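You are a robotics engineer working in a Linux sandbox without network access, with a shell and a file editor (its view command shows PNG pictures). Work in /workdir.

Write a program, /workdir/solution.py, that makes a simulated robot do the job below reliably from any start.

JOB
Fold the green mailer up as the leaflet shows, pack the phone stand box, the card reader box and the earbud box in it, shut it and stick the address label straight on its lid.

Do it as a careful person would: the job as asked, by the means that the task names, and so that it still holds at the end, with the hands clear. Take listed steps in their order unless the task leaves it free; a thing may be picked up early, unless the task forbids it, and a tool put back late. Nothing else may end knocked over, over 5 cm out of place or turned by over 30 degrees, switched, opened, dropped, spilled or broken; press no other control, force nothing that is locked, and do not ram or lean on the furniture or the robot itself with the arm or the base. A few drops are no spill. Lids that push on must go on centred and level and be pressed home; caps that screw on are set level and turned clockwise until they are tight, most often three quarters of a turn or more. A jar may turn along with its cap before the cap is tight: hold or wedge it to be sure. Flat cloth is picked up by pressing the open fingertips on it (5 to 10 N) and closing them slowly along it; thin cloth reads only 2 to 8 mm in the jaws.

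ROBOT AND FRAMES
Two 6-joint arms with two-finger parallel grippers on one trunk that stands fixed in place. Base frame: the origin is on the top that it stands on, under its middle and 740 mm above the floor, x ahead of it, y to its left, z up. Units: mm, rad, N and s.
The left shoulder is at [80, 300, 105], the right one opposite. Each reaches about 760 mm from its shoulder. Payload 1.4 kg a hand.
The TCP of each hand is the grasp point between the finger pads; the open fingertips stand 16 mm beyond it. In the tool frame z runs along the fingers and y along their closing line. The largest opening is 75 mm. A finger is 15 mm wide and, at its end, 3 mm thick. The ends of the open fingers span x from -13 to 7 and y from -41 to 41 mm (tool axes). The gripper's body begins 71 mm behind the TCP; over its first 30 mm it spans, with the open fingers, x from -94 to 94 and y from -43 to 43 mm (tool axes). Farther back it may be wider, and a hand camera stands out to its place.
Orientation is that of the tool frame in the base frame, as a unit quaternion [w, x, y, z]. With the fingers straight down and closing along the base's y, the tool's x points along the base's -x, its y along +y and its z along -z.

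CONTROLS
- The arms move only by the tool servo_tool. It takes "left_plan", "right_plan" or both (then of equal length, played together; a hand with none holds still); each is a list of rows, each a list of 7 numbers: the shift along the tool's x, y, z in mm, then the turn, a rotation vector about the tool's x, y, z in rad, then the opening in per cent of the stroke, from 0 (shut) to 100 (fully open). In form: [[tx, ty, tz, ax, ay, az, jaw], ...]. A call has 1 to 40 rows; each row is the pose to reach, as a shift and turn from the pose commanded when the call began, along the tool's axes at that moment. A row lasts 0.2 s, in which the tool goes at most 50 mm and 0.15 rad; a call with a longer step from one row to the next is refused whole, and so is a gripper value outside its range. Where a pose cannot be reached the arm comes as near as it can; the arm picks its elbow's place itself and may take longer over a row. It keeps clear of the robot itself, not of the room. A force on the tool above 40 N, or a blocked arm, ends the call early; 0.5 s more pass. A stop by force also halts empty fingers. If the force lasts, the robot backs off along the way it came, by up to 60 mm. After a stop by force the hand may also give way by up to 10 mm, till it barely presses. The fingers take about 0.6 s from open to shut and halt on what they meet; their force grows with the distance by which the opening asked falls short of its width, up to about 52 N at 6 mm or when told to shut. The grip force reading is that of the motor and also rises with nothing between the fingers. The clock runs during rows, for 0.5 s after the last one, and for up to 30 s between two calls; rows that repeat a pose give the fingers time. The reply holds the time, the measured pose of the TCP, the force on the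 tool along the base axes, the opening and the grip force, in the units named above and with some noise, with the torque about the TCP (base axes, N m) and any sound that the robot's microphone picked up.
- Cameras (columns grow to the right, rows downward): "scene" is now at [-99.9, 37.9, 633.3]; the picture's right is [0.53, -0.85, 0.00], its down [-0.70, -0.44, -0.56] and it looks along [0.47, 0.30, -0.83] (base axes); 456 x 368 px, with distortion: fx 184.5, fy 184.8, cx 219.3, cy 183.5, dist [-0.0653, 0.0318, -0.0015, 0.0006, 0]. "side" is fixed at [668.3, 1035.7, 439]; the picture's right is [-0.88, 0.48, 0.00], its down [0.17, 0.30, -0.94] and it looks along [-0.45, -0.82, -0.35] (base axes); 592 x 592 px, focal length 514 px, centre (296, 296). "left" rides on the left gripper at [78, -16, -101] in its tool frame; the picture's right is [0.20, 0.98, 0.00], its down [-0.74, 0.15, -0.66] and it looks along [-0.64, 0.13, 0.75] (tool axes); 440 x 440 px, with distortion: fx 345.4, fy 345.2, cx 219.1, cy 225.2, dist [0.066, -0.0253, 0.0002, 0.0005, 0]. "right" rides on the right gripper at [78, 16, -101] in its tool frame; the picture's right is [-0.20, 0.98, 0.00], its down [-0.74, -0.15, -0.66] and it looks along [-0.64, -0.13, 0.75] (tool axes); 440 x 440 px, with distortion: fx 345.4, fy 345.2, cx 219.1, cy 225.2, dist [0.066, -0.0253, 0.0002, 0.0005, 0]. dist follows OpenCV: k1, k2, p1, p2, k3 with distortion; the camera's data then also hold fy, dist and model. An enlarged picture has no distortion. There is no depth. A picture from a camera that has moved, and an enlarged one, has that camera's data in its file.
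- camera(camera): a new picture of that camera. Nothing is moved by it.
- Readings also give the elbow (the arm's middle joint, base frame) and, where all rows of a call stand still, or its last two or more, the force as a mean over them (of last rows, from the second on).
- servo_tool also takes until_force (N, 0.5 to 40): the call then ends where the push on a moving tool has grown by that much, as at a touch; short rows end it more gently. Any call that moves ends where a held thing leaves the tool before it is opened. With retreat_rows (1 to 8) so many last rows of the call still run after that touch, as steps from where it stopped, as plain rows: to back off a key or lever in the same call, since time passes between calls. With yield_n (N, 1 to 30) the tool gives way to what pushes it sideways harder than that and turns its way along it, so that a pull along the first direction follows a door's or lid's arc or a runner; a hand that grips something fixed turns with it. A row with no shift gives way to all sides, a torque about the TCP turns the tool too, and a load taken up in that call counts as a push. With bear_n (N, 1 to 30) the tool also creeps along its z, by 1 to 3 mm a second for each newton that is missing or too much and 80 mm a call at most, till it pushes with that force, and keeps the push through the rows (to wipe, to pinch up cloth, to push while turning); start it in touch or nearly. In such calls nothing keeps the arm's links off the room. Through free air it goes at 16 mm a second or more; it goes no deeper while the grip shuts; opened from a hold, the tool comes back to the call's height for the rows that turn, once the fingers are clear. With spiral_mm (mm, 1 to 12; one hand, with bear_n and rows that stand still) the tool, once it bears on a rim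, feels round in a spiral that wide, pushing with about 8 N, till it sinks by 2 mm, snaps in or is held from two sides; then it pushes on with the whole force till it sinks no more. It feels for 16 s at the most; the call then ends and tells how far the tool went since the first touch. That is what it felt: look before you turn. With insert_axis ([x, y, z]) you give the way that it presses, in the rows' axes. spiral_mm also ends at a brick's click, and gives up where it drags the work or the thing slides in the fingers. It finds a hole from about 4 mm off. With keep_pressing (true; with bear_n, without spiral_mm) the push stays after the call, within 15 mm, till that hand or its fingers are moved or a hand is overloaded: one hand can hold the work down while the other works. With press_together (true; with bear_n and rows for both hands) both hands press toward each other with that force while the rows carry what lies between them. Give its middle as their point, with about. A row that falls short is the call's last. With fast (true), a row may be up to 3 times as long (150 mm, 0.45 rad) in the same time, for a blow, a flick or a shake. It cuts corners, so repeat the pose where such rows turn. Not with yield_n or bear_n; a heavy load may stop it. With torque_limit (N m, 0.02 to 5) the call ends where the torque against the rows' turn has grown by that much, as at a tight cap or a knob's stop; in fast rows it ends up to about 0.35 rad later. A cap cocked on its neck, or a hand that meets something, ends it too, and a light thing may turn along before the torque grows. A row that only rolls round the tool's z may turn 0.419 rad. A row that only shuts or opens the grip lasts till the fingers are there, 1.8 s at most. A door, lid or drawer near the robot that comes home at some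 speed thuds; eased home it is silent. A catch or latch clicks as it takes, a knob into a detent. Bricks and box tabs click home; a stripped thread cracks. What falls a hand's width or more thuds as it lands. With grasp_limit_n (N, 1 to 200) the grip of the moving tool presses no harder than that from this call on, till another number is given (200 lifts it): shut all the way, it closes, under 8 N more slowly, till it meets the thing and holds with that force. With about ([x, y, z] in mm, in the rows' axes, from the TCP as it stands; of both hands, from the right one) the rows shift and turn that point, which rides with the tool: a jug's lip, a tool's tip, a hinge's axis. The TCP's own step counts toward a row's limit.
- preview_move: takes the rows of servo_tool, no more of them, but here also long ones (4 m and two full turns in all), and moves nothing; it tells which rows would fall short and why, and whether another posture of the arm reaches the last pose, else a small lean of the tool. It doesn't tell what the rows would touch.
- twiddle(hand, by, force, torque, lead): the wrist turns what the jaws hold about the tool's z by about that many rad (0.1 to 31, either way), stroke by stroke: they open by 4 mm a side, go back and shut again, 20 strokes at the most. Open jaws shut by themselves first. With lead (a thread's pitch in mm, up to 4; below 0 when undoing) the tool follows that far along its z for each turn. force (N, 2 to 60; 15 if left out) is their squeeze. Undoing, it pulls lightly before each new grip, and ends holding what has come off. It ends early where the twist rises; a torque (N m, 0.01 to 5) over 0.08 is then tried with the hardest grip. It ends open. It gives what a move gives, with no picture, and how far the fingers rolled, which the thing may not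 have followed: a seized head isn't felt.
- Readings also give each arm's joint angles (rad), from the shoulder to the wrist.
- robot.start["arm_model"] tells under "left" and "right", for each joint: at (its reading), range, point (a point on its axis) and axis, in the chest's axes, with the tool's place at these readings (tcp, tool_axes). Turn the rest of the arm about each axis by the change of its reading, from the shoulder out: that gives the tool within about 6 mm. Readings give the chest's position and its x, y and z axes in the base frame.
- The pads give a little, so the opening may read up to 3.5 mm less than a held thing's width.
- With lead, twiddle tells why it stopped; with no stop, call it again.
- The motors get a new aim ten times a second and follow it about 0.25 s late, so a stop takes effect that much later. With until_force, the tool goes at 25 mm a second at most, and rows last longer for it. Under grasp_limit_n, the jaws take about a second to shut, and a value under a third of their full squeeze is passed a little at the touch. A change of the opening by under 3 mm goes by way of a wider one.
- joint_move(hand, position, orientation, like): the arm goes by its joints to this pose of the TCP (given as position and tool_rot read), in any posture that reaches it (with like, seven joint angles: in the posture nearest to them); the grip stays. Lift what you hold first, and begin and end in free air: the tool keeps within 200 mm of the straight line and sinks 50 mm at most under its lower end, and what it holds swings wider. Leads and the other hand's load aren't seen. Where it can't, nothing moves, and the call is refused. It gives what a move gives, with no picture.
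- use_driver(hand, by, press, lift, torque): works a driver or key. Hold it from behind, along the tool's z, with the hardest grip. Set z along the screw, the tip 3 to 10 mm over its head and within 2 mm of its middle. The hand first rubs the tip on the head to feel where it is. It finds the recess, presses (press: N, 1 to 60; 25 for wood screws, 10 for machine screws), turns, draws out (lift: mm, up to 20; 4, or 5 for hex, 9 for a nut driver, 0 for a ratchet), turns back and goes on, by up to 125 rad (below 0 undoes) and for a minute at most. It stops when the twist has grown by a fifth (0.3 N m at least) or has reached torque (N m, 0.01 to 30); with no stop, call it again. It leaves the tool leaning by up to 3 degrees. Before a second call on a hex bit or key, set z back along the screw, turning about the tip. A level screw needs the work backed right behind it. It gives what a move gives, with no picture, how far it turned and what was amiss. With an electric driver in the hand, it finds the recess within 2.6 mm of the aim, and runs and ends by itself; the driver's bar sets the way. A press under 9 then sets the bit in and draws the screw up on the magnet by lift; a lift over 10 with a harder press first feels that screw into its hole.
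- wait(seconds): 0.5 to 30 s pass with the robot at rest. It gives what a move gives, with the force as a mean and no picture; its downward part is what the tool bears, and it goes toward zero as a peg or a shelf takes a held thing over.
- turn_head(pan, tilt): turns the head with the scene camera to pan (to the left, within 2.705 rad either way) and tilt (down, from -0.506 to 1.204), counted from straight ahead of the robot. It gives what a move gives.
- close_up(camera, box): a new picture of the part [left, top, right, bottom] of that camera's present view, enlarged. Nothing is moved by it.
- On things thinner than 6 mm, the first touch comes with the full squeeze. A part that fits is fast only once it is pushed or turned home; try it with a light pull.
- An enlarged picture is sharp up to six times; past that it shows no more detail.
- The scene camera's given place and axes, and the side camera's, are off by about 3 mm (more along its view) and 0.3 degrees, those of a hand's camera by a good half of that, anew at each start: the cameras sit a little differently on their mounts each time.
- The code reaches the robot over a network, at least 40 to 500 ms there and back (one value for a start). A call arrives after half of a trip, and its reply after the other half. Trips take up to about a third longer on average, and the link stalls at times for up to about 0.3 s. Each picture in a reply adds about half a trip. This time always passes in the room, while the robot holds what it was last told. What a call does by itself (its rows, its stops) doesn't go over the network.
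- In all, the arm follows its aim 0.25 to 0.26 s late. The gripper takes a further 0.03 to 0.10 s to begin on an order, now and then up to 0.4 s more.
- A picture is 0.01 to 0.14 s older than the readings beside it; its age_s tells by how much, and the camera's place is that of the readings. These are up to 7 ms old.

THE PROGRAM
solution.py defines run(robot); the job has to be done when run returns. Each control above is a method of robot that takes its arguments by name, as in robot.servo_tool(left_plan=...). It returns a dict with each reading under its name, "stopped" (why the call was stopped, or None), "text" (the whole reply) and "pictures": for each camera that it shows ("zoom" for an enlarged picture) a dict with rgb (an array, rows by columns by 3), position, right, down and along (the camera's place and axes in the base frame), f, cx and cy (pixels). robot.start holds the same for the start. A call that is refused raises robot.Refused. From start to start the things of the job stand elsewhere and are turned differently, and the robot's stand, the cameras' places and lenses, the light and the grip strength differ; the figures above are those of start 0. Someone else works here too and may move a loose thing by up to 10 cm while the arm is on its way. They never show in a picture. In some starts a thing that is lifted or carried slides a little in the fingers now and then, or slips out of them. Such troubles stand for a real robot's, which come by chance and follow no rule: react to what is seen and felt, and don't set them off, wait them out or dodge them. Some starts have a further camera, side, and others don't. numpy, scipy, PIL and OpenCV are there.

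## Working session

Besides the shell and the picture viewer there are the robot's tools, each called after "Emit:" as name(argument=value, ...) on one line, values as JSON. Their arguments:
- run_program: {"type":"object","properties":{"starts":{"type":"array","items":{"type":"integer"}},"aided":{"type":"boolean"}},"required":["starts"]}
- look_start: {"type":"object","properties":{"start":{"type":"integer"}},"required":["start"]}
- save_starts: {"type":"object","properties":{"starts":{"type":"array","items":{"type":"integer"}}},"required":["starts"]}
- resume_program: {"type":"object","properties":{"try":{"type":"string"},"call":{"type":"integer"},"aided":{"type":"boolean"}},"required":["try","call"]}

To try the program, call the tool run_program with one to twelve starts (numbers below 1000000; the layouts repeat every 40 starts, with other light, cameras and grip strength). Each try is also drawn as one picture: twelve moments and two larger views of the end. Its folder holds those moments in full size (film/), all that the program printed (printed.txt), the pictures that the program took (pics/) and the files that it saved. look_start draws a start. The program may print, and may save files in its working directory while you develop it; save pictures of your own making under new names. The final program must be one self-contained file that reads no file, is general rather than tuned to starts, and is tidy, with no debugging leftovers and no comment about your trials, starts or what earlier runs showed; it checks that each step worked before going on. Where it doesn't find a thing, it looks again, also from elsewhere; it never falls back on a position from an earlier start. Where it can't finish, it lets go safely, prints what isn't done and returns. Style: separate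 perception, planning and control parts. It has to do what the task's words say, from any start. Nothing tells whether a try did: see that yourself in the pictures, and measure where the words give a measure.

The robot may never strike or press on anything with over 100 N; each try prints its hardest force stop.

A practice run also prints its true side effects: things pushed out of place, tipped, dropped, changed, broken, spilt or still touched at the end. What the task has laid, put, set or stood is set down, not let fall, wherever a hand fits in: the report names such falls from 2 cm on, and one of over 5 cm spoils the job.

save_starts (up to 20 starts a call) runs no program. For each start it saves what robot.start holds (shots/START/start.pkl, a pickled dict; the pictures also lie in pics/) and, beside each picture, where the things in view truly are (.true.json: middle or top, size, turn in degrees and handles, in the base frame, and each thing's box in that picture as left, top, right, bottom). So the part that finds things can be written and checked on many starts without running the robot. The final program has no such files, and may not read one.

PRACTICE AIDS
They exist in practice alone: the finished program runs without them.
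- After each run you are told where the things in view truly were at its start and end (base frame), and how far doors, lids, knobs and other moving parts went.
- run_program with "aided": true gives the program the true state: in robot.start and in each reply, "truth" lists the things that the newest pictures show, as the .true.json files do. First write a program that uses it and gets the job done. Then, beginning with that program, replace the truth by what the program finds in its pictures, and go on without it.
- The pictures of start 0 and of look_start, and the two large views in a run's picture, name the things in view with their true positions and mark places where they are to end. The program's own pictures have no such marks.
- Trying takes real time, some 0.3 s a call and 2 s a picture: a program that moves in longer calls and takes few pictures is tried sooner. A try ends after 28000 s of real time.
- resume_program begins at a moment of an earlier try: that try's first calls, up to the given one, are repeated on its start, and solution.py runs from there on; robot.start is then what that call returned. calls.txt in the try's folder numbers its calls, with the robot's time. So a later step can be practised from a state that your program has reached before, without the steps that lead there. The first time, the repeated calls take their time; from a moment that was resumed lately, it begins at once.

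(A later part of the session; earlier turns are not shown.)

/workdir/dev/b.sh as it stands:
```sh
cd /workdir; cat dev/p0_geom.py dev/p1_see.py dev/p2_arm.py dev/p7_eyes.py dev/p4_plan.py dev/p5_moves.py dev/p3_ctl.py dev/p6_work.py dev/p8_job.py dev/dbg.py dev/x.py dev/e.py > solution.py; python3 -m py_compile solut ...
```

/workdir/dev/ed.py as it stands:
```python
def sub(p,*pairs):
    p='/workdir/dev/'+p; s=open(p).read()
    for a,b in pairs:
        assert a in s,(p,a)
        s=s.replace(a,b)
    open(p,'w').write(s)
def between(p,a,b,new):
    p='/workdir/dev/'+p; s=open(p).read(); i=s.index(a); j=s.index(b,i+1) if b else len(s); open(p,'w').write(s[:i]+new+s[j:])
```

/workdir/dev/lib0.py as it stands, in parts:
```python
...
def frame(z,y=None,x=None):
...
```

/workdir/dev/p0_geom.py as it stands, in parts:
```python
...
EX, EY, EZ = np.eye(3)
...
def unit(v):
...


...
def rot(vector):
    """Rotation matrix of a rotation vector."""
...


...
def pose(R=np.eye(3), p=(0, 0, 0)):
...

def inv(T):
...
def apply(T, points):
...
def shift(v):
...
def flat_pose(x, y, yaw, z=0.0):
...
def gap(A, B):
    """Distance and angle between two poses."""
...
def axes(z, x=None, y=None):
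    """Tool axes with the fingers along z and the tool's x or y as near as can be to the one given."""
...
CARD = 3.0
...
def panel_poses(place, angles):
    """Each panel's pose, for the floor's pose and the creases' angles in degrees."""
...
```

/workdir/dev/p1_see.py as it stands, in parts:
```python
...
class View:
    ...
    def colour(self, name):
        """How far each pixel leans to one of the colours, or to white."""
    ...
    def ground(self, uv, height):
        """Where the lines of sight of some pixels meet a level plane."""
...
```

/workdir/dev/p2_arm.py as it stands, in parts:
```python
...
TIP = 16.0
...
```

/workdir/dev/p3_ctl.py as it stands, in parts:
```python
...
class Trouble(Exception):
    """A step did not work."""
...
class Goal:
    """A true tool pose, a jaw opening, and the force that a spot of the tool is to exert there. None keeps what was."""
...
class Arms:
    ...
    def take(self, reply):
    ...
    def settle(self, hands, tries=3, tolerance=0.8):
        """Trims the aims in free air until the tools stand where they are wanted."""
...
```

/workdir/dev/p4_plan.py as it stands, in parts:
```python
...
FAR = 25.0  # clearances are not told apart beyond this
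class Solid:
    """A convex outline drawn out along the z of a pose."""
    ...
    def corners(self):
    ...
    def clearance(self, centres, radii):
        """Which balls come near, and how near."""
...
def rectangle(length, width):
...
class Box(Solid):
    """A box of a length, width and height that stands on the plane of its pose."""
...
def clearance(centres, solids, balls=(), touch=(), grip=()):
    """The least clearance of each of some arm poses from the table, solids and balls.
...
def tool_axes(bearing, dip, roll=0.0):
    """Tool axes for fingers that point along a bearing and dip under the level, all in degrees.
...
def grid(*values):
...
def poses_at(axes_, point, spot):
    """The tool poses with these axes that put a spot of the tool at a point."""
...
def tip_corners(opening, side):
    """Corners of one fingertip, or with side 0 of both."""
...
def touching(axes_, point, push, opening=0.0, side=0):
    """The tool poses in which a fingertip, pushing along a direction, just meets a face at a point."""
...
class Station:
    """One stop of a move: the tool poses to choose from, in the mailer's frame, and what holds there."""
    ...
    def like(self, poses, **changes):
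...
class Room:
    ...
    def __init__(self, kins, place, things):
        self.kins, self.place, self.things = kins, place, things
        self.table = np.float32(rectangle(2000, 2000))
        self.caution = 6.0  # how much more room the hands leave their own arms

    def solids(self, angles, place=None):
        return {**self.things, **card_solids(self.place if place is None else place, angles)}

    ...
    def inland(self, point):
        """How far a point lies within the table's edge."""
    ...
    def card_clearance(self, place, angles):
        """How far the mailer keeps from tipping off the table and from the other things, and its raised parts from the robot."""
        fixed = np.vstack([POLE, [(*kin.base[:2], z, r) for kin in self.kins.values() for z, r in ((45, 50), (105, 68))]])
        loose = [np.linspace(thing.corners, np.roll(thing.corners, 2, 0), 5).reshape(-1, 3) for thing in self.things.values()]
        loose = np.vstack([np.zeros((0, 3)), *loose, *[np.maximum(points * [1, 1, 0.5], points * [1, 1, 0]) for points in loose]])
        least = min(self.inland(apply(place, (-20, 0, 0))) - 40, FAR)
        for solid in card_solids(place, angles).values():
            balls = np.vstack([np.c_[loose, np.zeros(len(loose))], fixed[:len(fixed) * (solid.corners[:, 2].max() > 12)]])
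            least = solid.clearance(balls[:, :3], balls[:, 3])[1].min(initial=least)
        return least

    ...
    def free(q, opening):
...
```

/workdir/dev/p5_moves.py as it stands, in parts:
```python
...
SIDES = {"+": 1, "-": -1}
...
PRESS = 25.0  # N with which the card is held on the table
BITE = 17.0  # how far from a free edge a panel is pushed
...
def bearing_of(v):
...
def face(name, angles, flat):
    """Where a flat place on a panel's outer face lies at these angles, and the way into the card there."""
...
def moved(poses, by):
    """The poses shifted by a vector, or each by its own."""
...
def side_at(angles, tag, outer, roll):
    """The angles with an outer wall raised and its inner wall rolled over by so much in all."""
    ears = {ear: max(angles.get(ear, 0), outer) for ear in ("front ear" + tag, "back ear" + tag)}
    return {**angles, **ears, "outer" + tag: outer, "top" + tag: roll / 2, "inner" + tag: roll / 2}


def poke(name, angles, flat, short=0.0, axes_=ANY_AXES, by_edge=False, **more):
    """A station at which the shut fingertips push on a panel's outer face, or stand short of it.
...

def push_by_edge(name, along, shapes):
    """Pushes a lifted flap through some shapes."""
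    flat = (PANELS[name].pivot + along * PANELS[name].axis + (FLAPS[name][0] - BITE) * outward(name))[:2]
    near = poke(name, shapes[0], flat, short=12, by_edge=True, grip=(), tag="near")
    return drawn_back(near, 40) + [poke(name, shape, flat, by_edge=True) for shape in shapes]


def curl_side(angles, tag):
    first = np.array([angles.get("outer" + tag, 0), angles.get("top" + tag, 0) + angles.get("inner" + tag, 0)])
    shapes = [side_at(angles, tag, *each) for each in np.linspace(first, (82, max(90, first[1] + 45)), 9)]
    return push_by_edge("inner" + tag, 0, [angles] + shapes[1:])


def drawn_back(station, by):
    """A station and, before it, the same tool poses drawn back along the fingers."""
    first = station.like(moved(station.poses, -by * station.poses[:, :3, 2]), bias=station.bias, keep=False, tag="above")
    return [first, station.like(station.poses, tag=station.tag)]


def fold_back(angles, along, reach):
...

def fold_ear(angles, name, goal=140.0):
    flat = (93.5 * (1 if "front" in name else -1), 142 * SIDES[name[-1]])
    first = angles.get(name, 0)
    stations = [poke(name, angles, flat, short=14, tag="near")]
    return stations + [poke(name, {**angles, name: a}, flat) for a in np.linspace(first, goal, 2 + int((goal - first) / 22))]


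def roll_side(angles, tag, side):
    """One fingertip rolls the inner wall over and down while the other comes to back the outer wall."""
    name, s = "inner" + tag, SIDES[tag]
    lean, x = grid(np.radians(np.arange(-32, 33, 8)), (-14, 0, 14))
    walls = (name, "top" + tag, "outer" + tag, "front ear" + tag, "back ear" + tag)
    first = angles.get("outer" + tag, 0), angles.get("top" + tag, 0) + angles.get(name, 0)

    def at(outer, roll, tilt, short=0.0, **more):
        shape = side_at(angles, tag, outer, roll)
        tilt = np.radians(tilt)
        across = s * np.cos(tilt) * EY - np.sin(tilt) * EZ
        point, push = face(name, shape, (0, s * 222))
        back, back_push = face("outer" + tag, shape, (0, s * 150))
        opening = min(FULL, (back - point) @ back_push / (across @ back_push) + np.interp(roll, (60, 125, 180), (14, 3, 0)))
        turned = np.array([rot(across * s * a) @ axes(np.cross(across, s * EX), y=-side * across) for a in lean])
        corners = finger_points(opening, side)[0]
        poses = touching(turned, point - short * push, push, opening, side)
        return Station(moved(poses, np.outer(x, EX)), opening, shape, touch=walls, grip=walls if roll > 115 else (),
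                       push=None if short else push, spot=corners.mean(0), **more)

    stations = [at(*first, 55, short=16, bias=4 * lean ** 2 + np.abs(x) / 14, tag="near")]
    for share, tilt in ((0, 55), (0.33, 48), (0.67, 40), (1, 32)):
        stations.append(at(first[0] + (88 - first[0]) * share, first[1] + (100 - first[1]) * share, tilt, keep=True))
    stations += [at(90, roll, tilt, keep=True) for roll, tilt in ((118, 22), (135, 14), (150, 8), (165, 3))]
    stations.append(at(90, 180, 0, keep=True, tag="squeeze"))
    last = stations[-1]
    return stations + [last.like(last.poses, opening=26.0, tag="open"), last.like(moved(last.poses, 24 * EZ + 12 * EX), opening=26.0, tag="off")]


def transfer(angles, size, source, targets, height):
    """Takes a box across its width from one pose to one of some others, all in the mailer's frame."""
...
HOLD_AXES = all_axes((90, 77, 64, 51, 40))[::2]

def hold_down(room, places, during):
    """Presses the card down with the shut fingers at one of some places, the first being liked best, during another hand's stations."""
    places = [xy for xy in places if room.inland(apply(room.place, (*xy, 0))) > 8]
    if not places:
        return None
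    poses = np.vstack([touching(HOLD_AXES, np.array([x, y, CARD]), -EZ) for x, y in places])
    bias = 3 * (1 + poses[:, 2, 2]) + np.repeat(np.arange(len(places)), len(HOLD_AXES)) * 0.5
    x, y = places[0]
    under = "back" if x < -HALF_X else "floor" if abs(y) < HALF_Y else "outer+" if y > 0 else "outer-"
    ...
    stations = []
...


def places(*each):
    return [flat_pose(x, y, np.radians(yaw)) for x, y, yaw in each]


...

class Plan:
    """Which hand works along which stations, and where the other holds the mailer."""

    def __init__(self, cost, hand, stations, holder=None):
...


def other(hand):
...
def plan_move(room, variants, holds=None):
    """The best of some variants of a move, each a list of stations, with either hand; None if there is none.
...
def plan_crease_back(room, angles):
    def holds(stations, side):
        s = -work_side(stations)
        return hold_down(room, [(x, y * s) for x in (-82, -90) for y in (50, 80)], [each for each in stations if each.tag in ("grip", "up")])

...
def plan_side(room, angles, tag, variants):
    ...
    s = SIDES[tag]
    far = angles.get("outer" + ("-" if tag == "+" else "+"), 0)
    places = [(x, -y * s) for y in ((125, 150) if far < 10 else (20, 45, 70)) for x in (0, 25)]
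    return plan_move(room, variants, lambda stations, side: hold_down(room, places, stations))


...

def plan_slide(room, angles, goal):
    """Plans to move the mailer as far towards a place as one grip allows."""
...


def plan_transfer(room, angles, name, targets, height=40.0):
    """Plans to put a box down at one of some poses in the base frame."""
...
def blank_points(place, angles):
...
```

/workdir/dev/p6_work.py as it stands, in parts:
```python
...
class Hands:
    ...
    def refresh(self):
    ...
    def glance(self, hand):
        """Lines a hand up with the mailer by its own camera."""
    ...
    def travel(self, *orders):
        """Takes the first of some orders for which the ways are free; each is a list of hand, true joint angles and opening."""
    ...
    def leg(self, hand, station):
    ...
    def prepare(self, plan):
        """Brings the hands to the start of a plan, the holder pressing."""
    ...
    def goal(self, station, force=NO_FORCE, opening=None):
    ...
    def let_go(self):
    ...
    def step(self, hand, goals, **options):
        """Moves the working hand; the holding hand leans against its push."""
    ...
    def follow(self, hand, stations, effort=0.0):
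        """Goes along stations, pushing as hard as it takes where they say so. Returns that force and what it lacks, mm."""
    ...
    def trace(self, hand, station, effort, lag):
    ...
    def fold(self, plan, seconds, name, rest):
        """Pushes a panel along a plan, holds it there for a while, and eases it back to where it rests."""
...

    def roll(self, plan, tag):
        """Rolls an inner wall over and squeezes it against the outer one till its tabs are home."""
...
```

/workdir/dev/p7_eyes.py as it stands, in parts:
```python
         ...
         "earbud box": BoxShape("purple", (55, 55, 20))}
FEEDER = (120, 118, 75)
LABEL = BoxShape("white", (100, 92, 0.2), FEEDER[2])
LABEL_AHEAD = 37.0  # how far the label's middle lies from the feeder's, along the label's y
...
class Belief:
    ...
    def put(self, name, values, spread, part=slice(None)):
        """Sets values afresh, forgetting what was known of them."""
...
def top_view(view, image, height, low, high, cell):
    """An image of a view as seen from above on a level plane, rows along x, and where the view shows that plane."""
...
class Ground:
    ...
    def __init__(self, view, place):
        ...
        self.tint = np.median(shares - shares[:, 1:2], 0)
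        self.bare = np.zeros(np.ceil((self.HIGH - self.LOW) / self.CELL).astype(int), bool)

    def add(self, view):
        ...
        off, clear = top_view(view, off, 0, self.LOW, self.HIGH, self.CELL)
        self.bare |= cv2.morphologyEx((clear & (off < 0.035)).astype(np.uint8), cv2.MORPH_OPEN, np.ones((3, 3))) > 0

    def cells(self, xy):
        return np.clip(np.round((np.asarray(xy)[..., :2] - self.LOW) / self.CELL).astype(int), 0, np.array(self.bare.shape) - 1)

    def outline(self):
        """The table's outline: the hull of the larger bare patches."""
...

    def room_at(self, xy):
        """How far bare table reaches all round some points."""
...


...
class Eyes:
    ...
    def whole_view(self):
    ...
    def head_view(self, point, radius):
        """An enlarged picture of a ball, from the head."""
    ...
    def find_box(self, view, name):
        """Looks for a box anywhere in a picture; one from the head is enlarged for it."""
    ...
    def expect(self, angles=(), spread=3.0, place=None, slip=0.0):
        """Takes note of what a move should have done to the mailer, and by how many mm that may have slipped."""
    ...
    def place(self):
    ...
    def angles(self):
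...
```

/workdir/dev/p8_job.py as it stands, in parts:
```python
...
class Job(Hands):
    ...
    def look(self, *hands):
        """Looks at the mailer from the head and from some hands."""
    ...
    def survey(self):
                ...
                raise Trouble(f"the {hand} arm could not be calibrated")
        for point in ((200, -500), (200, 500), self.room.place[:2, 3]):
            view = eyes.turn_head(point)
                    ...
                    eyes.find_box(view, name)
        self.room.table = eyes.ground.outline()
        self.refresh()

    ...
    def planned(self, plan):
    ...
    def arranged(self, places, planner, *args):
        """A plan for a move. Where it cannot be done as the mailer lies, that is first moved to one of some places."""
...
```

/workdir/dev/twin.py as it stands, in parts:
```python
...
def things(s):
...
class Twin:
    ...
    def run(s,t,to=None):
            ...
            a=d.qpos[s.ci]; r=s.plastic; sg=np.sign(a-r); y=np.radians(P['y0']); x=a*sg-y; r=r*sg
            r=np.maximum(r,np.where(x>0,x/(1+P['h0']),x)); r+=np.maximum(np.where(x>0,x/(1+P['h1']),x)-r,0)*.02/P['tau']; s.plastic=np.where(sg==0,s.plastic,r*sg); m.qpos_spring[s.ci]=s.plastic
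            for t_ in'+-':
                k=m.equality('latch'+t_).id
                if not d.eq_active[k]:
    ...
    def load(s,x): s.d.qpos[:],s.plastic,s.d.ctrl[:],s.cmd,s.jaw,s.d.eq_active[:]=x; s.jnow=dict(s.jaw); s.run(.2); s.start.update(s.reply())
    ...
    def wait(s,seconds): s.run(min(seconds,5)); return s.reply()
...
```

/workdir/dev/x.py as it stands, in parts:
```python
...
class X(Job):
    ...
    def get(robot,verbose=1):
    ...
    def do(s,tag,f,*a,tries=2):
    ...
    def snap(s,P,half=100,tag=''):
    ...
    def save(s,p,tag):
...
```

```bash
cd /workdir; cat dev/t30.py dev/tw.py; sed -n 120,135p dev/twin.py | cut -c1-260; cat > /tmp/ed1.py <<'E'
import sys; sys.path.insert(0,'/workdir/dev')
from ed import *
# ---- twin: softening creases
sub('dev/twin.py',("k=1.7,","k=4.2,g=.6,"),
("m.qpos_spring[s.ci]=s.plastic\n","m.qpos_spring[s.ci]=s.plastic\n            s.dmg=np.maximum(getattr(s,'dmg',0),np.abs(np.degrees(s.plastic))); ke=P['k']*s.clen*17*(P['g']+(1-P['g'])*np.exp(-s.dmg/8))/(17+.85*s.dmg); m.jnt_stiffness[s.cj]=ke; m.dof_frictionloss[s.cd]=ke*np.radians(P['f'])\n"))
# ---- ground: walls and leaflet
sub('dev/p7_eyes.py',
("""        self.bare = np.zeros(np.ceil((self.HIGH - self.LOW) / self.CELL).astype(int), bool)
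""","""        self.bare, self.white = np.zeros((2, *np.ceil((self.HIGH - self.LOW) / self.CELL).astype(int)), bool)
        self.front = place[:3, 0]
"""),
("""np.ones((3, 3))) > 0

    def cells""","""np.ones((3, 3))) > 0
        self.white |= clear & (top_view(view, view.colour("white"), 0, self.LOW, self.HIGH, self.CELL)[0] > 0.02)

    def cells"""),
("""    def room_at(self, xy):""","""    def fixtures(self):
        \"\"\"The leaflet's stand, and the walls that may rise from the table's back and ends.\"\"\"
        middle, size, angle = cv2.minAreaRect(self.outline())
        table, cells = flat_pose(*middle, np.radians(angle)), np.argwhere(self.white)
        on_table = (np.abs(apply(inv(table), np.c_[self.LOW + cells * self.CELL, np.zeros(len(cells))])[:, :2]) < np.array(size) / 2 - 25).all(1)
        white = np.zeros(self.white.shape, np.uint8)
        white[tuple(cells[on_table].T)] = 1
        white = cv2.morphologyEx(cv2.morphologyEx(white, cv2.MORPH_CLOSE, np.ones((7, 7))), cv2.MORPH_OPEN, np.ones((5, 5)))
        _, patches, stats, _ = cv2.connectedComponentsWithStats(white)
        sheet = self.LOW + np.argwhere(patches == 1 + np.argmax(np.r_[stats[1:, 4], 0])) * self.CELL
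        sheet, seen = np.c_[sheet, np.zeros(len(sheet))], len(sheet) > 350
        ways = np.array([sign * table[:3, int(size[1] < size[0])] for sign in (1, -1)])
        front = ways[np.argmax(ways @ (table[:3, 3] - sheet.mean(0) if seen else self.front))]
        along, found = np.cross(front, EZ), {}
        for name, out, reach in (("back wall", -front, min(size) / 2), ("end wall", along, max(size) / 2), ("other end wall", -along, max(size) / 2)):
            found[name] = Solid(pose(axes(out, x=EZ), table[:3, 3] + out * reach), rectangle(4000, 4000), 20, 2000)
        if seen:
            foot = np.percentile(sheet @ front, 99.5) + self.CELL
            ends = np.percentile(sheet[sheet @ front > foot - 70] @ along, (0, 100))
            spare = 10 + max(0, LEAFLET[0] - np.ptp(ends))
            found["leaflet"] = Solid(pose(np.column_stack([front, EZ, along]), foot * front),
                                     [(0, 0), (-0.7 * LEAFLET[1], LEAFLET[2]), (-LEAFLET[1], 0)], ends[0] - spare, ends[1] + spare)
        return found

    def room_at(self, xy):"""),
("FEEDER = (120, 118, 75)\n","FEEDER, LEAFLET = (120, 118, 75), (420, 195, 270)\n"))
sub('dev/p4_plan.py',
("        self.table = np.float32(rectangle(2000, 2000))\n","        self.table, self.fixtures = np.float32(rectangle(2000, 2000)), {}\n"),
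("return {**self.things, **card_solids","return {**self.fixtures, **self.things, **card_solids"),
("""        least = min(self.inland(apply(place, (-20, 0, 0))) - 40, FAR)
""","""        points = blank_points(place, angles)
        least = min(self.inland(apply(place, (-20, 0, 0))) - 40, FAR, *(
            solid.clearance(points, np.zeros(len(points)))[1].min(initial=FAR) for solid in self.fixtures.values()))
"""))
sub('dev/p8_job.py',
("((200, -500), (200, 500), self.room.place[:2, 3])","((200, -500), (-350, -300), (-350, 300), (200, 500), self.room.place[:2, 3])"),
("self.room.table = eyes.ground.outline()","self.room.table, self.room.fixtures = eyes.ground.outline(), eyes.ground.fixtures()"))
# ---- moves
sub('dev/p5_moves.py',
('''"top" + tag: roll / 2, "inner" + tag: roll / 2}''','''"top" + tag: roll - inner, "inner" + tag: inner}'''),
('''    return {**angles, **ears,''','''    inner = min(0.87 * roll, 90)
    return {**angles, **ears,'''))
between('dev/p5_moves.py','def push_by_edge','def drawn_back','''def curl_side(angles, tag):
    """Pushes a lifted inner wall over, then bears nearer to its crease, which takes the outer wall up with it."""
    name, s = "inner" + tag, SIDES[tag]
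    first = angles.get("outer" + tag, 0), angles.get("top" + tag, 0) + angles.get(name, 0)
    stations = drawn_back(poke(name, angles, (0, s * (240 - BITE)), short=12, by_edge=True, grip=(), tag="near"), 40)
    for outer, roll, y in ((0, 0, 240 - BITE), (3, 36, 240 - BITE), (6, 50, 221), (12, 66, 212), (25, 74, 205), (45, 78, 204), (65, 82, 206), (87, 88, 208)):
        shape = side_at(angles, tag, max(outer, first[0]), max(roll, first[1]))
        stations.append(poke(name, shape, (0, s * y), by_edge=y > 215))
    return stations


''')
between('dev/p5_moves.py','def fold_ear','def roll_side','''def fold_ear(angles, name, goal=150.0):
    """Pushes an ear round, low down, where the push hardly bends its wall."""
    flat, first = (78 * (1 if "front" in name else -1), 147 * SIDES[name[-1]]), angles.get(name, 0)
    stations = [poke(name, angles, flat, short=14, tag="near")]
    return stations + [poke(name, {**angles, name: a}, flat) for a in np.linspace(first, goal, 2 + int((goal - first) / 22))]


def fold_wing(angles, name, goal):
    """Pushes a wing round; the lid gives a little to the push."""
    flat, first = (-180, 134 * SIDES[name[-1]]), angles.get(name, 0)
    stations = [poke(name, angles, flat, short=16, tag="near"), poke(name, angles, flat)]
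    for a in np.linspace(first, goal, 2 + int((goal - first) / 22))[1:]:
        stations.append(poke(name, {**angles, name: a, "lid": angles.get("lid", 0) + 7 * np.cos(np.radians(a))}, flat))
    return stations


def bend_tuck(angles, s):
    """Takes the tuck flap by one side, bends it, and swings the lid forward by it."""
    lean, flip = grid(np.radians(np.arange(-40, 41, 10)), (1, -1))
    grips = poses_at(np.array([rot(EZ * a) @ axes(-s * EY, y=EZ * f) for a, f in zip(lean, flip)]), np.array([-281, s * 70, CARD / 2]), (1, 0, TIP))
    first = angles.get("lid", 0), angles.get("tuck", 0)

    def at(lid, tuck, opening=CARD, out=0, **more):
        shape = {**angles, "lid": lid, "tuck": tuck}
        return Station(panel_poses(np.eye(4), shape)["tuck"] @ moved(grips, s * out * EY), opening, shape, grip=("tuck", "lid"), keep=True, **more)

    stations = [at(*first, 44, 50, tag="above", bias=2 * lean ** 2), at(*first, 44, tag="astride"), at(*first, tag="grip")]
    stations[0].keep = False
    stations += [at(first[0], tuck, tag="bend") for tuck in np.linspace(first[1], 98, 5)[1:]]
    stations += [at(lid, tuck, tag="swing") for lid, tuck in ((18, 78), (36, 58), (54, 50))]
    return stations + [at(24, 50, tag="back"), at(24, 50, 22, tag="astride"), at(24, 50, 22, 40, tag="above")]


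def tuck_in(angles, side):
    """One fingertip bends the tuck flap in. The other comes to bear on the lid, and takes it down once the flap is in the box."""
    lean, y = grid(np.radians(np.arange(-48, 49, 8)), (-40, -20, 0, 20, 40))
    first = angles.get("lid", 0), angles.get("tuck", 0)

    def at(lid, tuck, slope=None, opening=None, short=0.0, by="tuck", **more):
        shape = {**angles, "lid": lid, "tuck": tuck}
        (point, push), (rear, down) = face("tuck", shape, (-281, 0)), face("lid", shape, (-214, 0))
        across = unit(point - rear) if slope is None else rot(EY * np.radians(slope)) @ EX
        opening = np.linalg.norm(point - rear) if opening is None else opening
        turned = np.array([rot(across * a) @ axes(np.cross(EY, across), y=side * across) for a in lean])
        finger, point, push = (side, point, push) if by == "tuck" else (-side, rear, down)
        poses = moved(touching(turned, point - short * push, push, opening, finger), np.outer(y, EY))
        return Station(poses, opening, shape, touch=("tuck", "lid"), grip=("tuck", "lid") if tuck > 80 else (),
                       spot=tip_corners(opening, finger).mean(0), keep=True, **more)

    stations = [at(*first, 0, 70, short=18, bias=3 * lean ** 2 + np.abs(y) / 40, tag="near")]
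    stations[0].keep = False
    stations += [at(first[0] + (48 - first[0]) * t, first[1] + (88 - first[1]) * t, 0, 70 - 16 * t, tag="bend") for t in (0, 0.33, 0.67, 1)]
    stations += [at(lid, tuck, tag="bend") for lid, tuck in ((52, 102), (57, 116), (65, 116), (73, 116))]
    stations += [at(74, 108, 22, 52, by="lid", tag="free"), at(76, 103, 6, 66, by="lid", tag="free"), at(83, 97, 4, 66, by="lid", tag="free")]
    return stations + [at(90, 90, 4, 66, by="lid", tag="shut"), at(90, 90, 4, 66, short=45, by="lid", tag="off")]


def carry_label(angles, source, targets, lay_dips=(15, 25)):
    """Takes the label by its overhanging edge, peels it off and lays it at one of some poses, all in the mailer's frame."""
    bearing, flip, x, dip, lay, target = grid(np.arange(-75, 76, 15), (90, -90), (-34, -17, 0, 17, 34), (0, 12, 24, 36), lay_dips, np.arange(len(targets)))
    hold = np.c_[x, np.full(len(x), LABEL.size[1] / 2 - 11), np.zeros(len(x))]
    taken = source @ poses_at(tool_axes(bearing - 90, dip, flip), hold, (1, 0, TIP))
    laid = np.array(targets)[target] @ poses_at(tool_axes(bearing - 90, lay, flip), hold + 4 * EZ, (1, 0, TIP))
    inward, length = -np.array(targets)[target][:, :3, 1], LABEL.size[1] - 11
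    bias = (bearing / 60) ** 2 + (dip / 16) ** 2 + (x / 40) ** 2 + (lay - 15) / 15 + target * 0.5
    stations = [Station(moved(taken, 35 * source[:3, 1]), 26.0, angles, bias=bias, tag="above")]
    stations += [Station(poses, opening, angles, grip=("label", "lid"), keep=True, tag=tag) for poses, opening, tag in (
        (taken, 26.0, "take"), (moved(taken, 56 * EZ - 22 * source[:3, 1]), 0.0, "peel"), (moved(taken, 100 * EZ), 0.0, "peel"),
        *((moved(laid, h * EZ + (length - np.sqrt(max(length ** 2 - h ** 2, 45 ** 2))) * inward), 0.0, "lay") for h in (95, 60, 45, 30, 15, 0)),
        (moved(laid, 4 * EZ), 8.0, "open"), (moved(laid, 4 * EZ - 28 * inward), 8.0, "off"), (moved(laid, 30 * EZ - 45 * inward), 8.0, "off"))]
    stations[4].swing = np.inf
    return stations


''')
between('dev/p5_moves.py','def hold_down','def places','''def hold_down(room, places, during, under="floor"):
    """Presses a panel down with the shut fingers at one of some places, the first being liked best, during another hand's stations."""
    places = [xy for xy in places if room.inland(apply(room.place, (*xy, 0))) > 8]
    if not places:
        return None
    height = face("lid", during[-1].angles, (-190, 0))[0][2] if under == "lid" else CARD
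    poses = np.vstack([touching(HOLD_AXES, np.array([x, y, height]), -EZ) for x, y in places])
    bias = 3 * (1 + poses[:, 2, 2]) + np.repeat(np.arange(len(places)), len(HOLD_AXES)) * 0.5
    picked = sorted({0, *np.linspace(len(during) // 2, len(during) - 1, 4).astype(int)})
    stations = []
    for each in (during[i] for i in picked[::-1]):
        T = panel_poses(np.eye(4), each.angles)["back" if under == "back" else "floor"]
        stations.append(Station(T @ poses, 0.0, each.angles, touch=(under, "outer+", "outer-", "table"),
                                bias=0.0 if stations else bias, keep=bool(stations), tag="down", press=PRESS))
        stations[-1].place = each.place
    return stations + [stations[-1].like(moved(poses, 14 * EZ), tag="near")]


''')
sub('dev/p5_moves.py',
('''if each.tag in ("grip", "up")])''','''if each.tag in ("grip", "up")], "back")'''),
('''    places = [(x, -y * s) for y in ((125, 150) if far < 10 else (20, 45, 70)) for x in (0, 25)]
''','''    places = [(x, -y * s) for y in (20, 45, 70) for x in (0, 25)] + [(x, -125 * s) for x in (0, 25) if far < 10]
'''),
('''def plan_slide(''','''def plan_wing(room, angles, name, goal=160.0):
    s = SIDES[name[-1]]
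    return plan_move(room, lambda side: [fold_wing(angles, name, goal)],
                     lambda stations, side: hold_down(room, [(x, -y * s) for y in (20, 50) for x in (20, 0, 35)], stations))


def plan_bend_tuck(room, angles):
    return plan_move(room, lambda side: [bend_tuck(angles, s) for s in (1, -1)])


def plan_tuck_in(room, angles):
    return plan_move(room, lambda side: [tuck_in(angles, finger) for finger in (1, -1)])


LABEL_SPOT = (-1.0, 17.0)  # where the leaflet has the label's middle


def plan_label(room, angles, place):
    """Plans to take the label from its place. The other hand holds its far half down while the first comes free."""
    height = face("lid", angles, (-190, 0))[0][2]
    targets = [flat_pose(*LABEL_SPOT, yaw, height) for yaw in (-np.pi / 2, np.pi / 2)]

    def holds(stations, side):
        off = np.sign(apply(stations[-1].pose, (0, 0, -100))[:2] - LABEL_SPOT)
        return hold_down(room, [LABEL_SPOT - off * xy for xy in ((0, 10), (15, 15), (0, 30), (25, 30))], stations[-4:], "lid")
    return plan_move(room, lambda side: [carry_label(angles, inv(room.place) @ place @ shift(LABEL.foot * EZ), targets)], holds)


def plan_slide('''))
sub('dev/p6_work.py',
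('''    def roll(self, plan, tag):''','''    def bend_tuck(self, plan):
        """Creases the tuck flap and the lid, bearing down along the lid so that the box stays put."""
        hand, (above, astride, grip, *led, loose, off) = plan.hand, plan.stations
        self.prepare(plan)
        self.glance(hand)
        self.follow(hand, [astride])
        self.carrier = hand
        self.step(hand, [self.goal(grip, opening=8), self.goal(grip, opening=0)], hold=3, grasp_limit_n=200)
        if not 0.8 < self.arms[hand].opening < 8:
            raise Trouble("the tuck flap was not gripped")
        for station in led:
            along = self.room.place[:3, :3] @ panel_poses(np.eye(4), station.angles)["lid"][:3, 0]
            self.step(hand, [self.goal(station, along * {"bend": 8, "swing": 4, "back": 0}[station.tag], 0)], step=12, turn=0.09)
            self.trace(hand, station, 0, 0)
        self.step(hand, [self.goal(loose)], hold=1)
        self.step(hand, [self.goal(off)])
        self.carrier = None
        self.expect({name: off.angles[name] for name in ("lid", "tuck")}, 8, slip=6)

    def tuck_in(self, plan, seconds):
        """Shuts the lid with the tuck flap inside the front wall, and holds it shut for a while."""
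        hand, (near, *led, shut, off) = plan.hand, plan.stations
        self.prepare(plan)
        self.follow(hand, [near])
        for station in led:
            self.step(hand, [self.goal(station)], step=8, turn=0.08)
            self.trace(hand, station, 0, 0)
        self.step(hand, [self.goal(shut), self.goal(shut, -10 * EZ)], step=6, hold=2)
        self.arms.wait(seconds)
        self.trace(hand, shut, 0, 0)
        self.step(hand, [self.goal(shut), self.goal(off)], step=8)
        self.expect({"lid": 90, "tuck": 90, "wing+": 92, "wing-": 92}, 5, slip=6)

    def carry_label(self, plan):
        """Peels the label off, lays it on the lid, and draws the finger from under it while the other hand holds it down."""
        hand, arm, was = plan.hand, self.arms[plan.hand], self.room.things["label"]
        above, take, peeling, peeled, over, *laying, loose, drawn, off = plan.stations
        self.prepare(Plan(0, hand, plan.stations))
        found = self.eyes.find_box(self.eyes.whole_view(), "label")
        self.refresh()
        distance, turn = gap(was.pose, self.room.things["label"].pose)
        if not found or distance + 60 * turn > 20:
            raise Trouble("the label is not where it was")
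        source = self.room.things["label"].pose @ inv(was.pose) @ self.room.place
        self.step(hand, [Goal(source @ above.pose)])
        self.arms.settle([hand])
        self.step(hand, [Goal(source @ take.pose)], step=10)
        self.trace(hand, take, 0, 0)
        self.step(hand, [Goal(opening=0)], hold=3, grasp_limit_n=200)
        self.trace(hand, take, 0, 0)
        self.step(hand, [Goal(source @ peeling.pose)], step=5)
        self.trace(hand, peeling, 0, 0)
        self.step(hand, [Goal(source @ peeled.pose)], step=8)
        self.trace(hand, peeled, 0, 0)
        self.travel([self.leg(hand, over)])
        self.trace(hand, over, 0, 0)
        for station in laying:
            self.step(hand, [self.goal(station)], step=6)
            self.trace(hand, station, 0, 0)
        self.travel([self.leg(other(hand), plan.holder[-1])])
        self.hold(other(hand), plan.holder)
        for station in (loose, drawn, off):
            self.step(hand, [self.goal(station)], step=5)
            self.trace(hand, station, 0, 0)
        self.let_go()

    def roll(self, plan, tag):'''))
E
python3 /tmp/ed1.py; sh dev/b.sh
```

```text
# t30.py "[(x,y,yaw)]" [op prefixes]: op costs at places
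from lib2 import *
def seq():
    o=[('pf',lambda r:plan_pinch(r,{},'front'))]+[('pi'+t,lambda r,t=t:plan_pinch(r,{'front':45},'inner'+t)) for t in '-+']
    a={'inner+':22,'inner-':22}
    o.append(('bend',lambda r,a=a:plan_bend_front(r,{**a,'front':50})))
    a={**a,'front':90,'front ear+':-25,'front ear-':-25}; o.append(('crease',lambda r,a=a:plan_crease_back(r,a)))
    o+=[('qi'+t,lambda r,t=t:plan_pinch(r,{'front':90,'front ear+':-25,'front ear-':-25},'inner'+t)) for t in '-+']
    a={**a,'back':int(os.environ.get('B',40))}; o.append(('back',lambda r,a=a:plan_fold_back(r,a)))
    a={**a,'back':90,'lid':0,'back ear+':-25,'back ear-':-25}
    for n in ('front ear-','back ear-','front ear+','back ear+'):
        o.append((n[0]+'e'+n[-1],lambda r,a=a,n=n:plan_ear(r,a,n))); a={**a,n:80}
    for t in '-+':
        o.append(('curl'+t,lambda r,a=a,t=t:plan_curl(r,a,t))); a=side_at(a,t,45,60)
        o.append(('roll'+t,lambda r,a=a,t=t:plan_roll(r,a,t))); a=side_at(a,t,90,180)
    return o
if __name__=='__main__':
  for P in eval(sys.argv[1]):
    r=Room(KINS,flat_pose(P[0],P[1],np.radians(P[2])),{}); r.table=np.float32([(-400,-900),(400,-900),(400,900),(-400,900)]); o=''; t0=time.time()
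    for n,f in seq():
        if len(sys.argv)>2 and not any(n.startswith(k) for k in sys.argv[2:]): continue
        p=f(r); o+=' %s:%s'%(n,'%s%.1f'%(p.hand[0],p.cost) if p else '--') if p else ''
        if p and n=='back': o+='(y%.0f %s %s)'%(apply(p.stations[-1].pose,(0,0,TIP))[1],p.stations[-1].touch[0],bdr(p.stations[1].pose))
        if p and n[:2] in('pi','qi'): o+='(%.0f)'%p.stations[-1].angles['inner'+n[-1]]
        if p and n in('bend','crease'): o+='(%.0f)'%max(s.angles['front' if n=='bend' else 'back'] for s in p.stations if s.tag in('over','up'))
    print(P,o,'%.0fs'%(time.time()-t0),flush=True)
# python3 dev/tw.py START [k=v ...] : runs solution.py on the twin
import sys; sys.path.insert(0,'/workdir/dev')
from twin import *
kw={a.split('=')[0]:eval(a.split('=',1)[1]) for a in sys.argv[2:]}; filming=kw.pop('film',None)
t0=time.time(); r=Twin(int(sys.argv[1]),**kw); r.filming=filming; os.makedirs('/tmp/tw',exist_ok=True); os.chdir('/tmp/tw')
g={'__name__':'solution'}; exec(compile(open('/workdir/solution.py').read(),'solution.py','exec'),g); g['CAL23']={h:list(r.kin[h].errors) for h in HANDS}; g['TW']=r
try: g['run'](r)
finally:
    print('sim %.0fs real %.0fs calls %d peak %.0fN hits %s'%(r.d.time,time.time()-t0,r.calls,r.peak,r.hits))
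    if r.film: r.save()
            mujoco.mj_step(m,d,round(.02/P['dt']))
        for a,b,f,_ in s.contacts():
            k=(a.split('_')[0],b.split('_')[0])
            if (a.startswith(HANDS) and 'finger' not in a) or (b.startswith(HANDS) and 'finger' not in b) or (a.startswith(HANDS) and b.startswith(HANDS) and a[0]!=b[0]): s.hits[k]=max(s.hits.get(k,0),round(float(np.linalg.norm(f)),1))
    def state(s): return s.d.qpos.copy(),s.plastic.copy(),s.d.ctrl.copy(),dict(s.cmd),dict(s.jaw),s.d.eq_active.copy()
    def load(s,x): s.d.qpos[:],s.plastic,s.d.ctrl[:],s.cmd,s.jaw,s.d.eq_active[:]=x; s.jnow=dict(s.jaw); s.run(.2); s.start.update(s.reply())
    def servo_tool(s,left_plan=None,right_plan=None,until_force=None,grasp_limit_n=None,fast=False):
        plans={h:np.array(p,float) for h,p in zip(HANDS,(left_plan,right_plan)) if p is not None}; s.calls+=1; s.run(.1); T0={h:s.cmd[h] for h in plans}; n=len(next(iter(plans.values())))
        Ts={h:[T0[h]]+[T0[h]@pose(rot(r[3:6]),r[:3]) for r in p] for h,p in plans.items()}; k=3 if fast else 1
        for h,p in plans.items():
            if len(p)!=n or not 1<=n<=40 or p[:,6].min()<0 or p[:,6].max()>100 or any(gap(a,b)[0]>50*k or gap(a,b)[1]>.15*k for a,b in zip(Ts[h],Ts[h][1:])): raise Refused('bad rows')
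            if grasp_limit_n: s.limit[h]=grasp_limit_n
        stopped=None; f0={h:s.force(h) for h in plans}; text=''
        for i in range(n):
            to={}
            for h,p in plans.items():Traceback (most recent call last):
  File "/tmp/ed1.py", line 4, in <module>
    sub('dev/twin.py',("k=1.7,","k=4.2,g=.6,"),
    ~~~^^^^^^^^^^^^^^^^^^^^^^^^^^^^^^^^^^^^^^^^
    ("m.qpos_spring[s.ci]=s.plastic\n","m.qpos_spring[s.ci]=s.plastic\n            s.dmg=np.maximum(getattr(s,'dmg',0),np.abs(np.degrees(s.plastic))); ke=P['k']*s.clen*17*(P['g']+(1-P['g'])*np.exp(-s.dmg/8))/(17+.85*s.dmg); m.jnt_stiffness[s.cj]=ke; m.dof_frictionloss[s.cd]=ke*np.radians(P['f'])\n"))
    ^^^^^^^^^^^^^^^^^^^^^^^^^^^^^^^^^^^^^^^^^^^^^^^^^^^^^^^^^^^^^^^^^^^^^^^^^^^^^^^^^^^^^^^^^^^^^^^^^^^^^^^^^^^^^^^^^^^^^^^^^^^^^^^^^^^^^^^^^^^^^^^^^^^^^^^^^^^^^^^^^^^^^^^^^^^^^^^^^^^^^^^^^^^^^^^^^^^^^^^^^^^^^^^^^^^^^^^^^^^^^^^^^^^^^^^^^^^^^^^^^^^^^^^^^^^^^^^^^^^^^^^^^^^^^^^^^^^^^^^^^^^^^^^^^^^^^^^^^
  File "/workdir/dev/ed.py", line 2, in sub
    p='/workdir/dev/'+p; s=open(p).read()
                           ~~~~^^^
FileNotFoundError: [Errno 2] No such file or directory: '/workdir/dev/dev/twin.py'
```

```bash
cd /workdir; sed -i "s#'dev/#'#g" /tmp/ed1.py; python3 /tmp/ed1.py; cat >> dev/p8_job.py <<'E'

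    def turn_wing(self, name):
        plan = self.arranged(WING_PLACES[name[-1]], plan_wing, name)
        self.fold(plan, 18, name, 95)
        self.look(plan.hand)

    def pack(self, name, height):
        """Puts a box in the middle of the mailer, on what lies there."""
        def plan_pack(room, angles):
            return plan_transfer(room, angles, name, [room.place @ flat_pose(-3, 0, np.pi / 2, height)], 45.0)
        self.transfer(self.arranged(LID_PLACES, plan_pack), name)

    def crease_lid(self):
        plan = self.arranged(LID_PLACES, plan_bend_tuck)
        self.bend_tuck(plan)
        self.look(plan.hand)

    def shut_lid(self):
        plan = self.planned(plan_tuck_in(self.room, self.angles))
        self.tuck_in(plan, 15)
        self.look(plan.hand)

    def stick_label(self):
        self.carry_label(self.planned(plan_label(self.room, self.angles, flat_pose(*self.eyes.belief["label"]))))
E
python3 - <<'E'
import sys; sys.path.insert(0,'/workdir/dev')
from ed import *
sub('p5_moves.py',('''

class Plan:''','''WING_PLACES = {"-": places((310, 0, -150), (310, 0, 180)), "+": places((310, 0, 150), (310, 0, 180))}
LID_PLACES = places((310, 0, -150), (310, 0, 150))


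class Plan:'''))
sub('t30.py',("""    return o
if __name__""","""    for t in '-+':
        o.append(('wing'+t,lambda r,a=a,t=t:plan_wing(r,a,'wing'+t))); a={**a,'wing'+t:95}
    o.append(('tb',lambda r,a=a:plan_bend_tuck(r,a))); a={**a,'lid':24,'tuck':50}
    o.append(('ti',lambda r,a=a:plan_tuck_in(r,a))); a={**a,'lid':90,'tuck':90,'wing+':90,'wing-':90}
    for s in (0,9,18,25):
        l=things(s)['address label']; L=flat_pose(*l['centre'][:2],np.radians(l['yaw']-180))
        def f(r,a=a,L=L):
            r=copy.copy(r); r.things={'feeder':Box(L@shift(-LABEL_AHEAD*EY),FEEDER),'label':Box(L@shift(73*EZ),(100,92,4))}; return plan_label(r,a,L)
        o.append(('lab%d'%s,f))
    return o
if __name__"""))
E
sh dev/b.sh; export MALLOC_TRIM_THRESHOLD_=1000000000 MALLOC_MMAP_THRESHOLD_=1000000000; cd dev; (DBG=1 B=44 python3 t30.py "[(310,0,-150)]" wing tb ti lab curl | cut -c1-200 > /tmp/a.txt) & B=44 python3 t30.py "[(310,0,0),(330,0,0),(310,-10,175),(310,0,150)]" fe be curl wing tb ti; wait; cat /tmp/a.txt
```

```text
(310, 0, 0)  bend:l0.2(145) fe-:r1.8 be-:r1.9 fe+:l1.8 be+:l1.9 curl-:r0.7 curl+:l0.7 wing-:r0.9 wing+:l1.1 ti:r0.4 15s
(330, 0, 0)  fe-:r1.8 be-:r1.7 fe+:l1.9 be+:l1.8 curl-:r0.8 curl+:l0.8 wing-:r0.9 wing+:l1.1 ti:r0.4 13s
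(310, -10, 175)  bend:r0.6(149) fe-:l1.8 curl-:l1.0 curl+:r1.6 wing-:l1.7 ti:r0.3 9s
(310, 0, 150)  bend:r0.3(153) fe-:l1.4 curl-:l0.8 ti:r0.2 9s
   left actor ok 0.7 (33,64,36)->(158,51,144)
   right actor ok 0.8 (180,51,72)->(158,51,72)
   right holder ok 1.0 (-98,64,-72)->(-98,64,-72)
   left actor at 0: reach:725(0) table/pole:1(-33)
   right actor ok 0.5 (-126,38,-90)->(-126,38,-90)
   left holder ok 0.6 (65,64,180)->(65,64,180)
   left actor ok 0.8 (63,25,72)->(141,25,108)
   right actor at 0: reach:1101(0) J6:59(0) lid:15(-12) tuck:45(-5)
   right holder at 1/6 (6 left: (-164,64,-144)(-164,64,180)(164,64,180)): tuck:6(-4)
   left actor at 4/10 (2 left: (31,25,-0)(31,25,18)): reach:10(0) lid:8(-3) tuck:3(-6) wing+:1(-2) J6:3(0) J5:3(0)
   right actor at 0: reach:1074(0) J4:47(0) J6:79(0) tuck:13(-4) wing+:7(-0)
   left actor at 0: reach:18(0)
   left actor at 9/13 (2 left: (120,-2,-87)(130,-3,-87)): J4:2(0)
   right actor at 0: J4:7(0) reach:11(0)
   right actor at 0: reach:18(0)
   left actor at 0: reach:29(0) J6:36(0)
   left actor ok 0.2 (90,66,180)->(99,66,-170)
   right actor at 0: J4:6(0) reach:59(0)
   right actor at 0: tuck:1(-9) J4:23(0) reach:41(0)
   left actor ok 0.5 (-104,12,-90)->(120,25,-90)
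   right actor at 0: reach:1760(0)
   right holder ok 0.7 (-98,64,-72)->(-98,64,-72)
   left actor ok 1.0 (-67,36,-90)->(150,25,-90)
   right actor ok 0.9 (-82,-0,90)->(135,25,90)
   left holder at 0: other:684(-26) J6:435(0) J4:105(0) reach:856(0)
   right holder at 0: other:755(-3) J6:493(0) reach:601(0) J4:231(0)
   left actor ok 0.5 (-129,12,-90)->(120,25,-90)
   right actor ok 0.8 (-114,-0,90)->(135,25,90)
   right holder ok 1.0 (-112,51,-108)->(-112,51,-108)
   left actor at 9/13 (9 left: (105,25,-90)(105,25,-90)(105,25,-90)): lid:7(-5) top-:2(-4)
   right actor at 0: reach:1760(0)
(310, 0, -150)  curl-:l1.2 curl+:r0.8 ti:l0.2 lab0:l0.8 lab18:l1.0 29s
```

```bash
cd /workdir; cp dev/e.py dev/e_full.py; python3 - <<'E'
import pickle
print([s for s in range(40) if 'side' in pickle.load(open(f'/workdir/shots/{s}/start.pkl','rb'))['pictures']])
E
cat > dev/e.py <<'E'
def main(robot):
    c=X.get(robot,1)
    c.do('survey',c.survey)
    print({n:np.round(s.corners[[0,2,4],:2]).tolist() for n,s in c.room.fixtures.items() if n=='leaflet'},np.round(cv2.boxPoints(cv2.minAreaRect(c.room.table))).tolist())
    room=c.room; place=flat_pose(*c.eyes.belief['label']); print('label',c.eyes.belief['label'],c.robot.tr.get('address label'))
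    targets=[flat_pose(x,y,a,CARD) for x,y in((0,0),(0,60),(0,-60)) for a in np.arange(4)*np.pi/2]
    def holds(st,side):
        m=min((t[:2,3] for t in targets),key=lambda m:abs(np.linalg.norm(m-st[-4].pose[:2,3])-45))
        tip=apply(st[-4].pose,(0,0,TIP))[:2]; u=unit(st[-4].pose[:2,2])
        return hold_down(room,[tip+u*d for d in(45,55)],st[-4:])
    plan=c.planned(plan_move(room,lambda side:[carry_label({},inv(room.place)@place@shift(LABEL.foot*EZ),targets,(36,48))],holds))
    G=inv(place)@room.place@plan.stations[1].pose; print('grip',np.round(apply(G,(1,0,TIP))),'b%.0f d%.0f'%(bearing_of(G[:3,2])+90,np.degrees(np.arcsin(-G[2,2]))))
    def trace(h,st,e,l):
        if st.tag=='feel': return
        a=c.arms[h]; P=a.tip
        if c.side: c.snap(P,85,st.tag)
        else: c.save({'rgb':c.eyes.head_view(P,90).rgb},st.tag)
        t=c.robot.tr.get('address label',{}); f=c.robot.tr.get('label feeder',{})
        print(st.tag,np.round(P),'w%.1f g%.0f'%(a.opening,a.grip),np.round(a.force),{k:v for k,v in t.items() if k not in('name','box')} if 'address label' in c.robot.last else '',f.get('centre'))
    c.trace=trace
    c.carry_label(plan); c.snap(apply(room.place,(0,0,0)),130,'end')
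E
sh dev/b.sh; cd dev; export MALLOC_TRIM_THRESHOLD_=1000000000 MALLOC_MMAP_THRESHOLD_=1000000000
for x in 290 335; do B=44 nohup python3 t30.py "[($x,y,a) for a in (0,30,60,90,120,150,180) for y in (-70,0,70)]" roll wing tb ti > /tmp/map$x.txt 2>&1 & done; sleep 1
```

```text
[0, 1, 2, 3, 4, 5, 6, 7, 8, 9, 10, 11, 12, 13, 14, 15, 16, 17, 18, 19, 20, 21, 22, 23, 24, 25, 26, 27, 28, 29, 30, 31, 32, 33, 34, 35, 36, 37, 38, 39]
```

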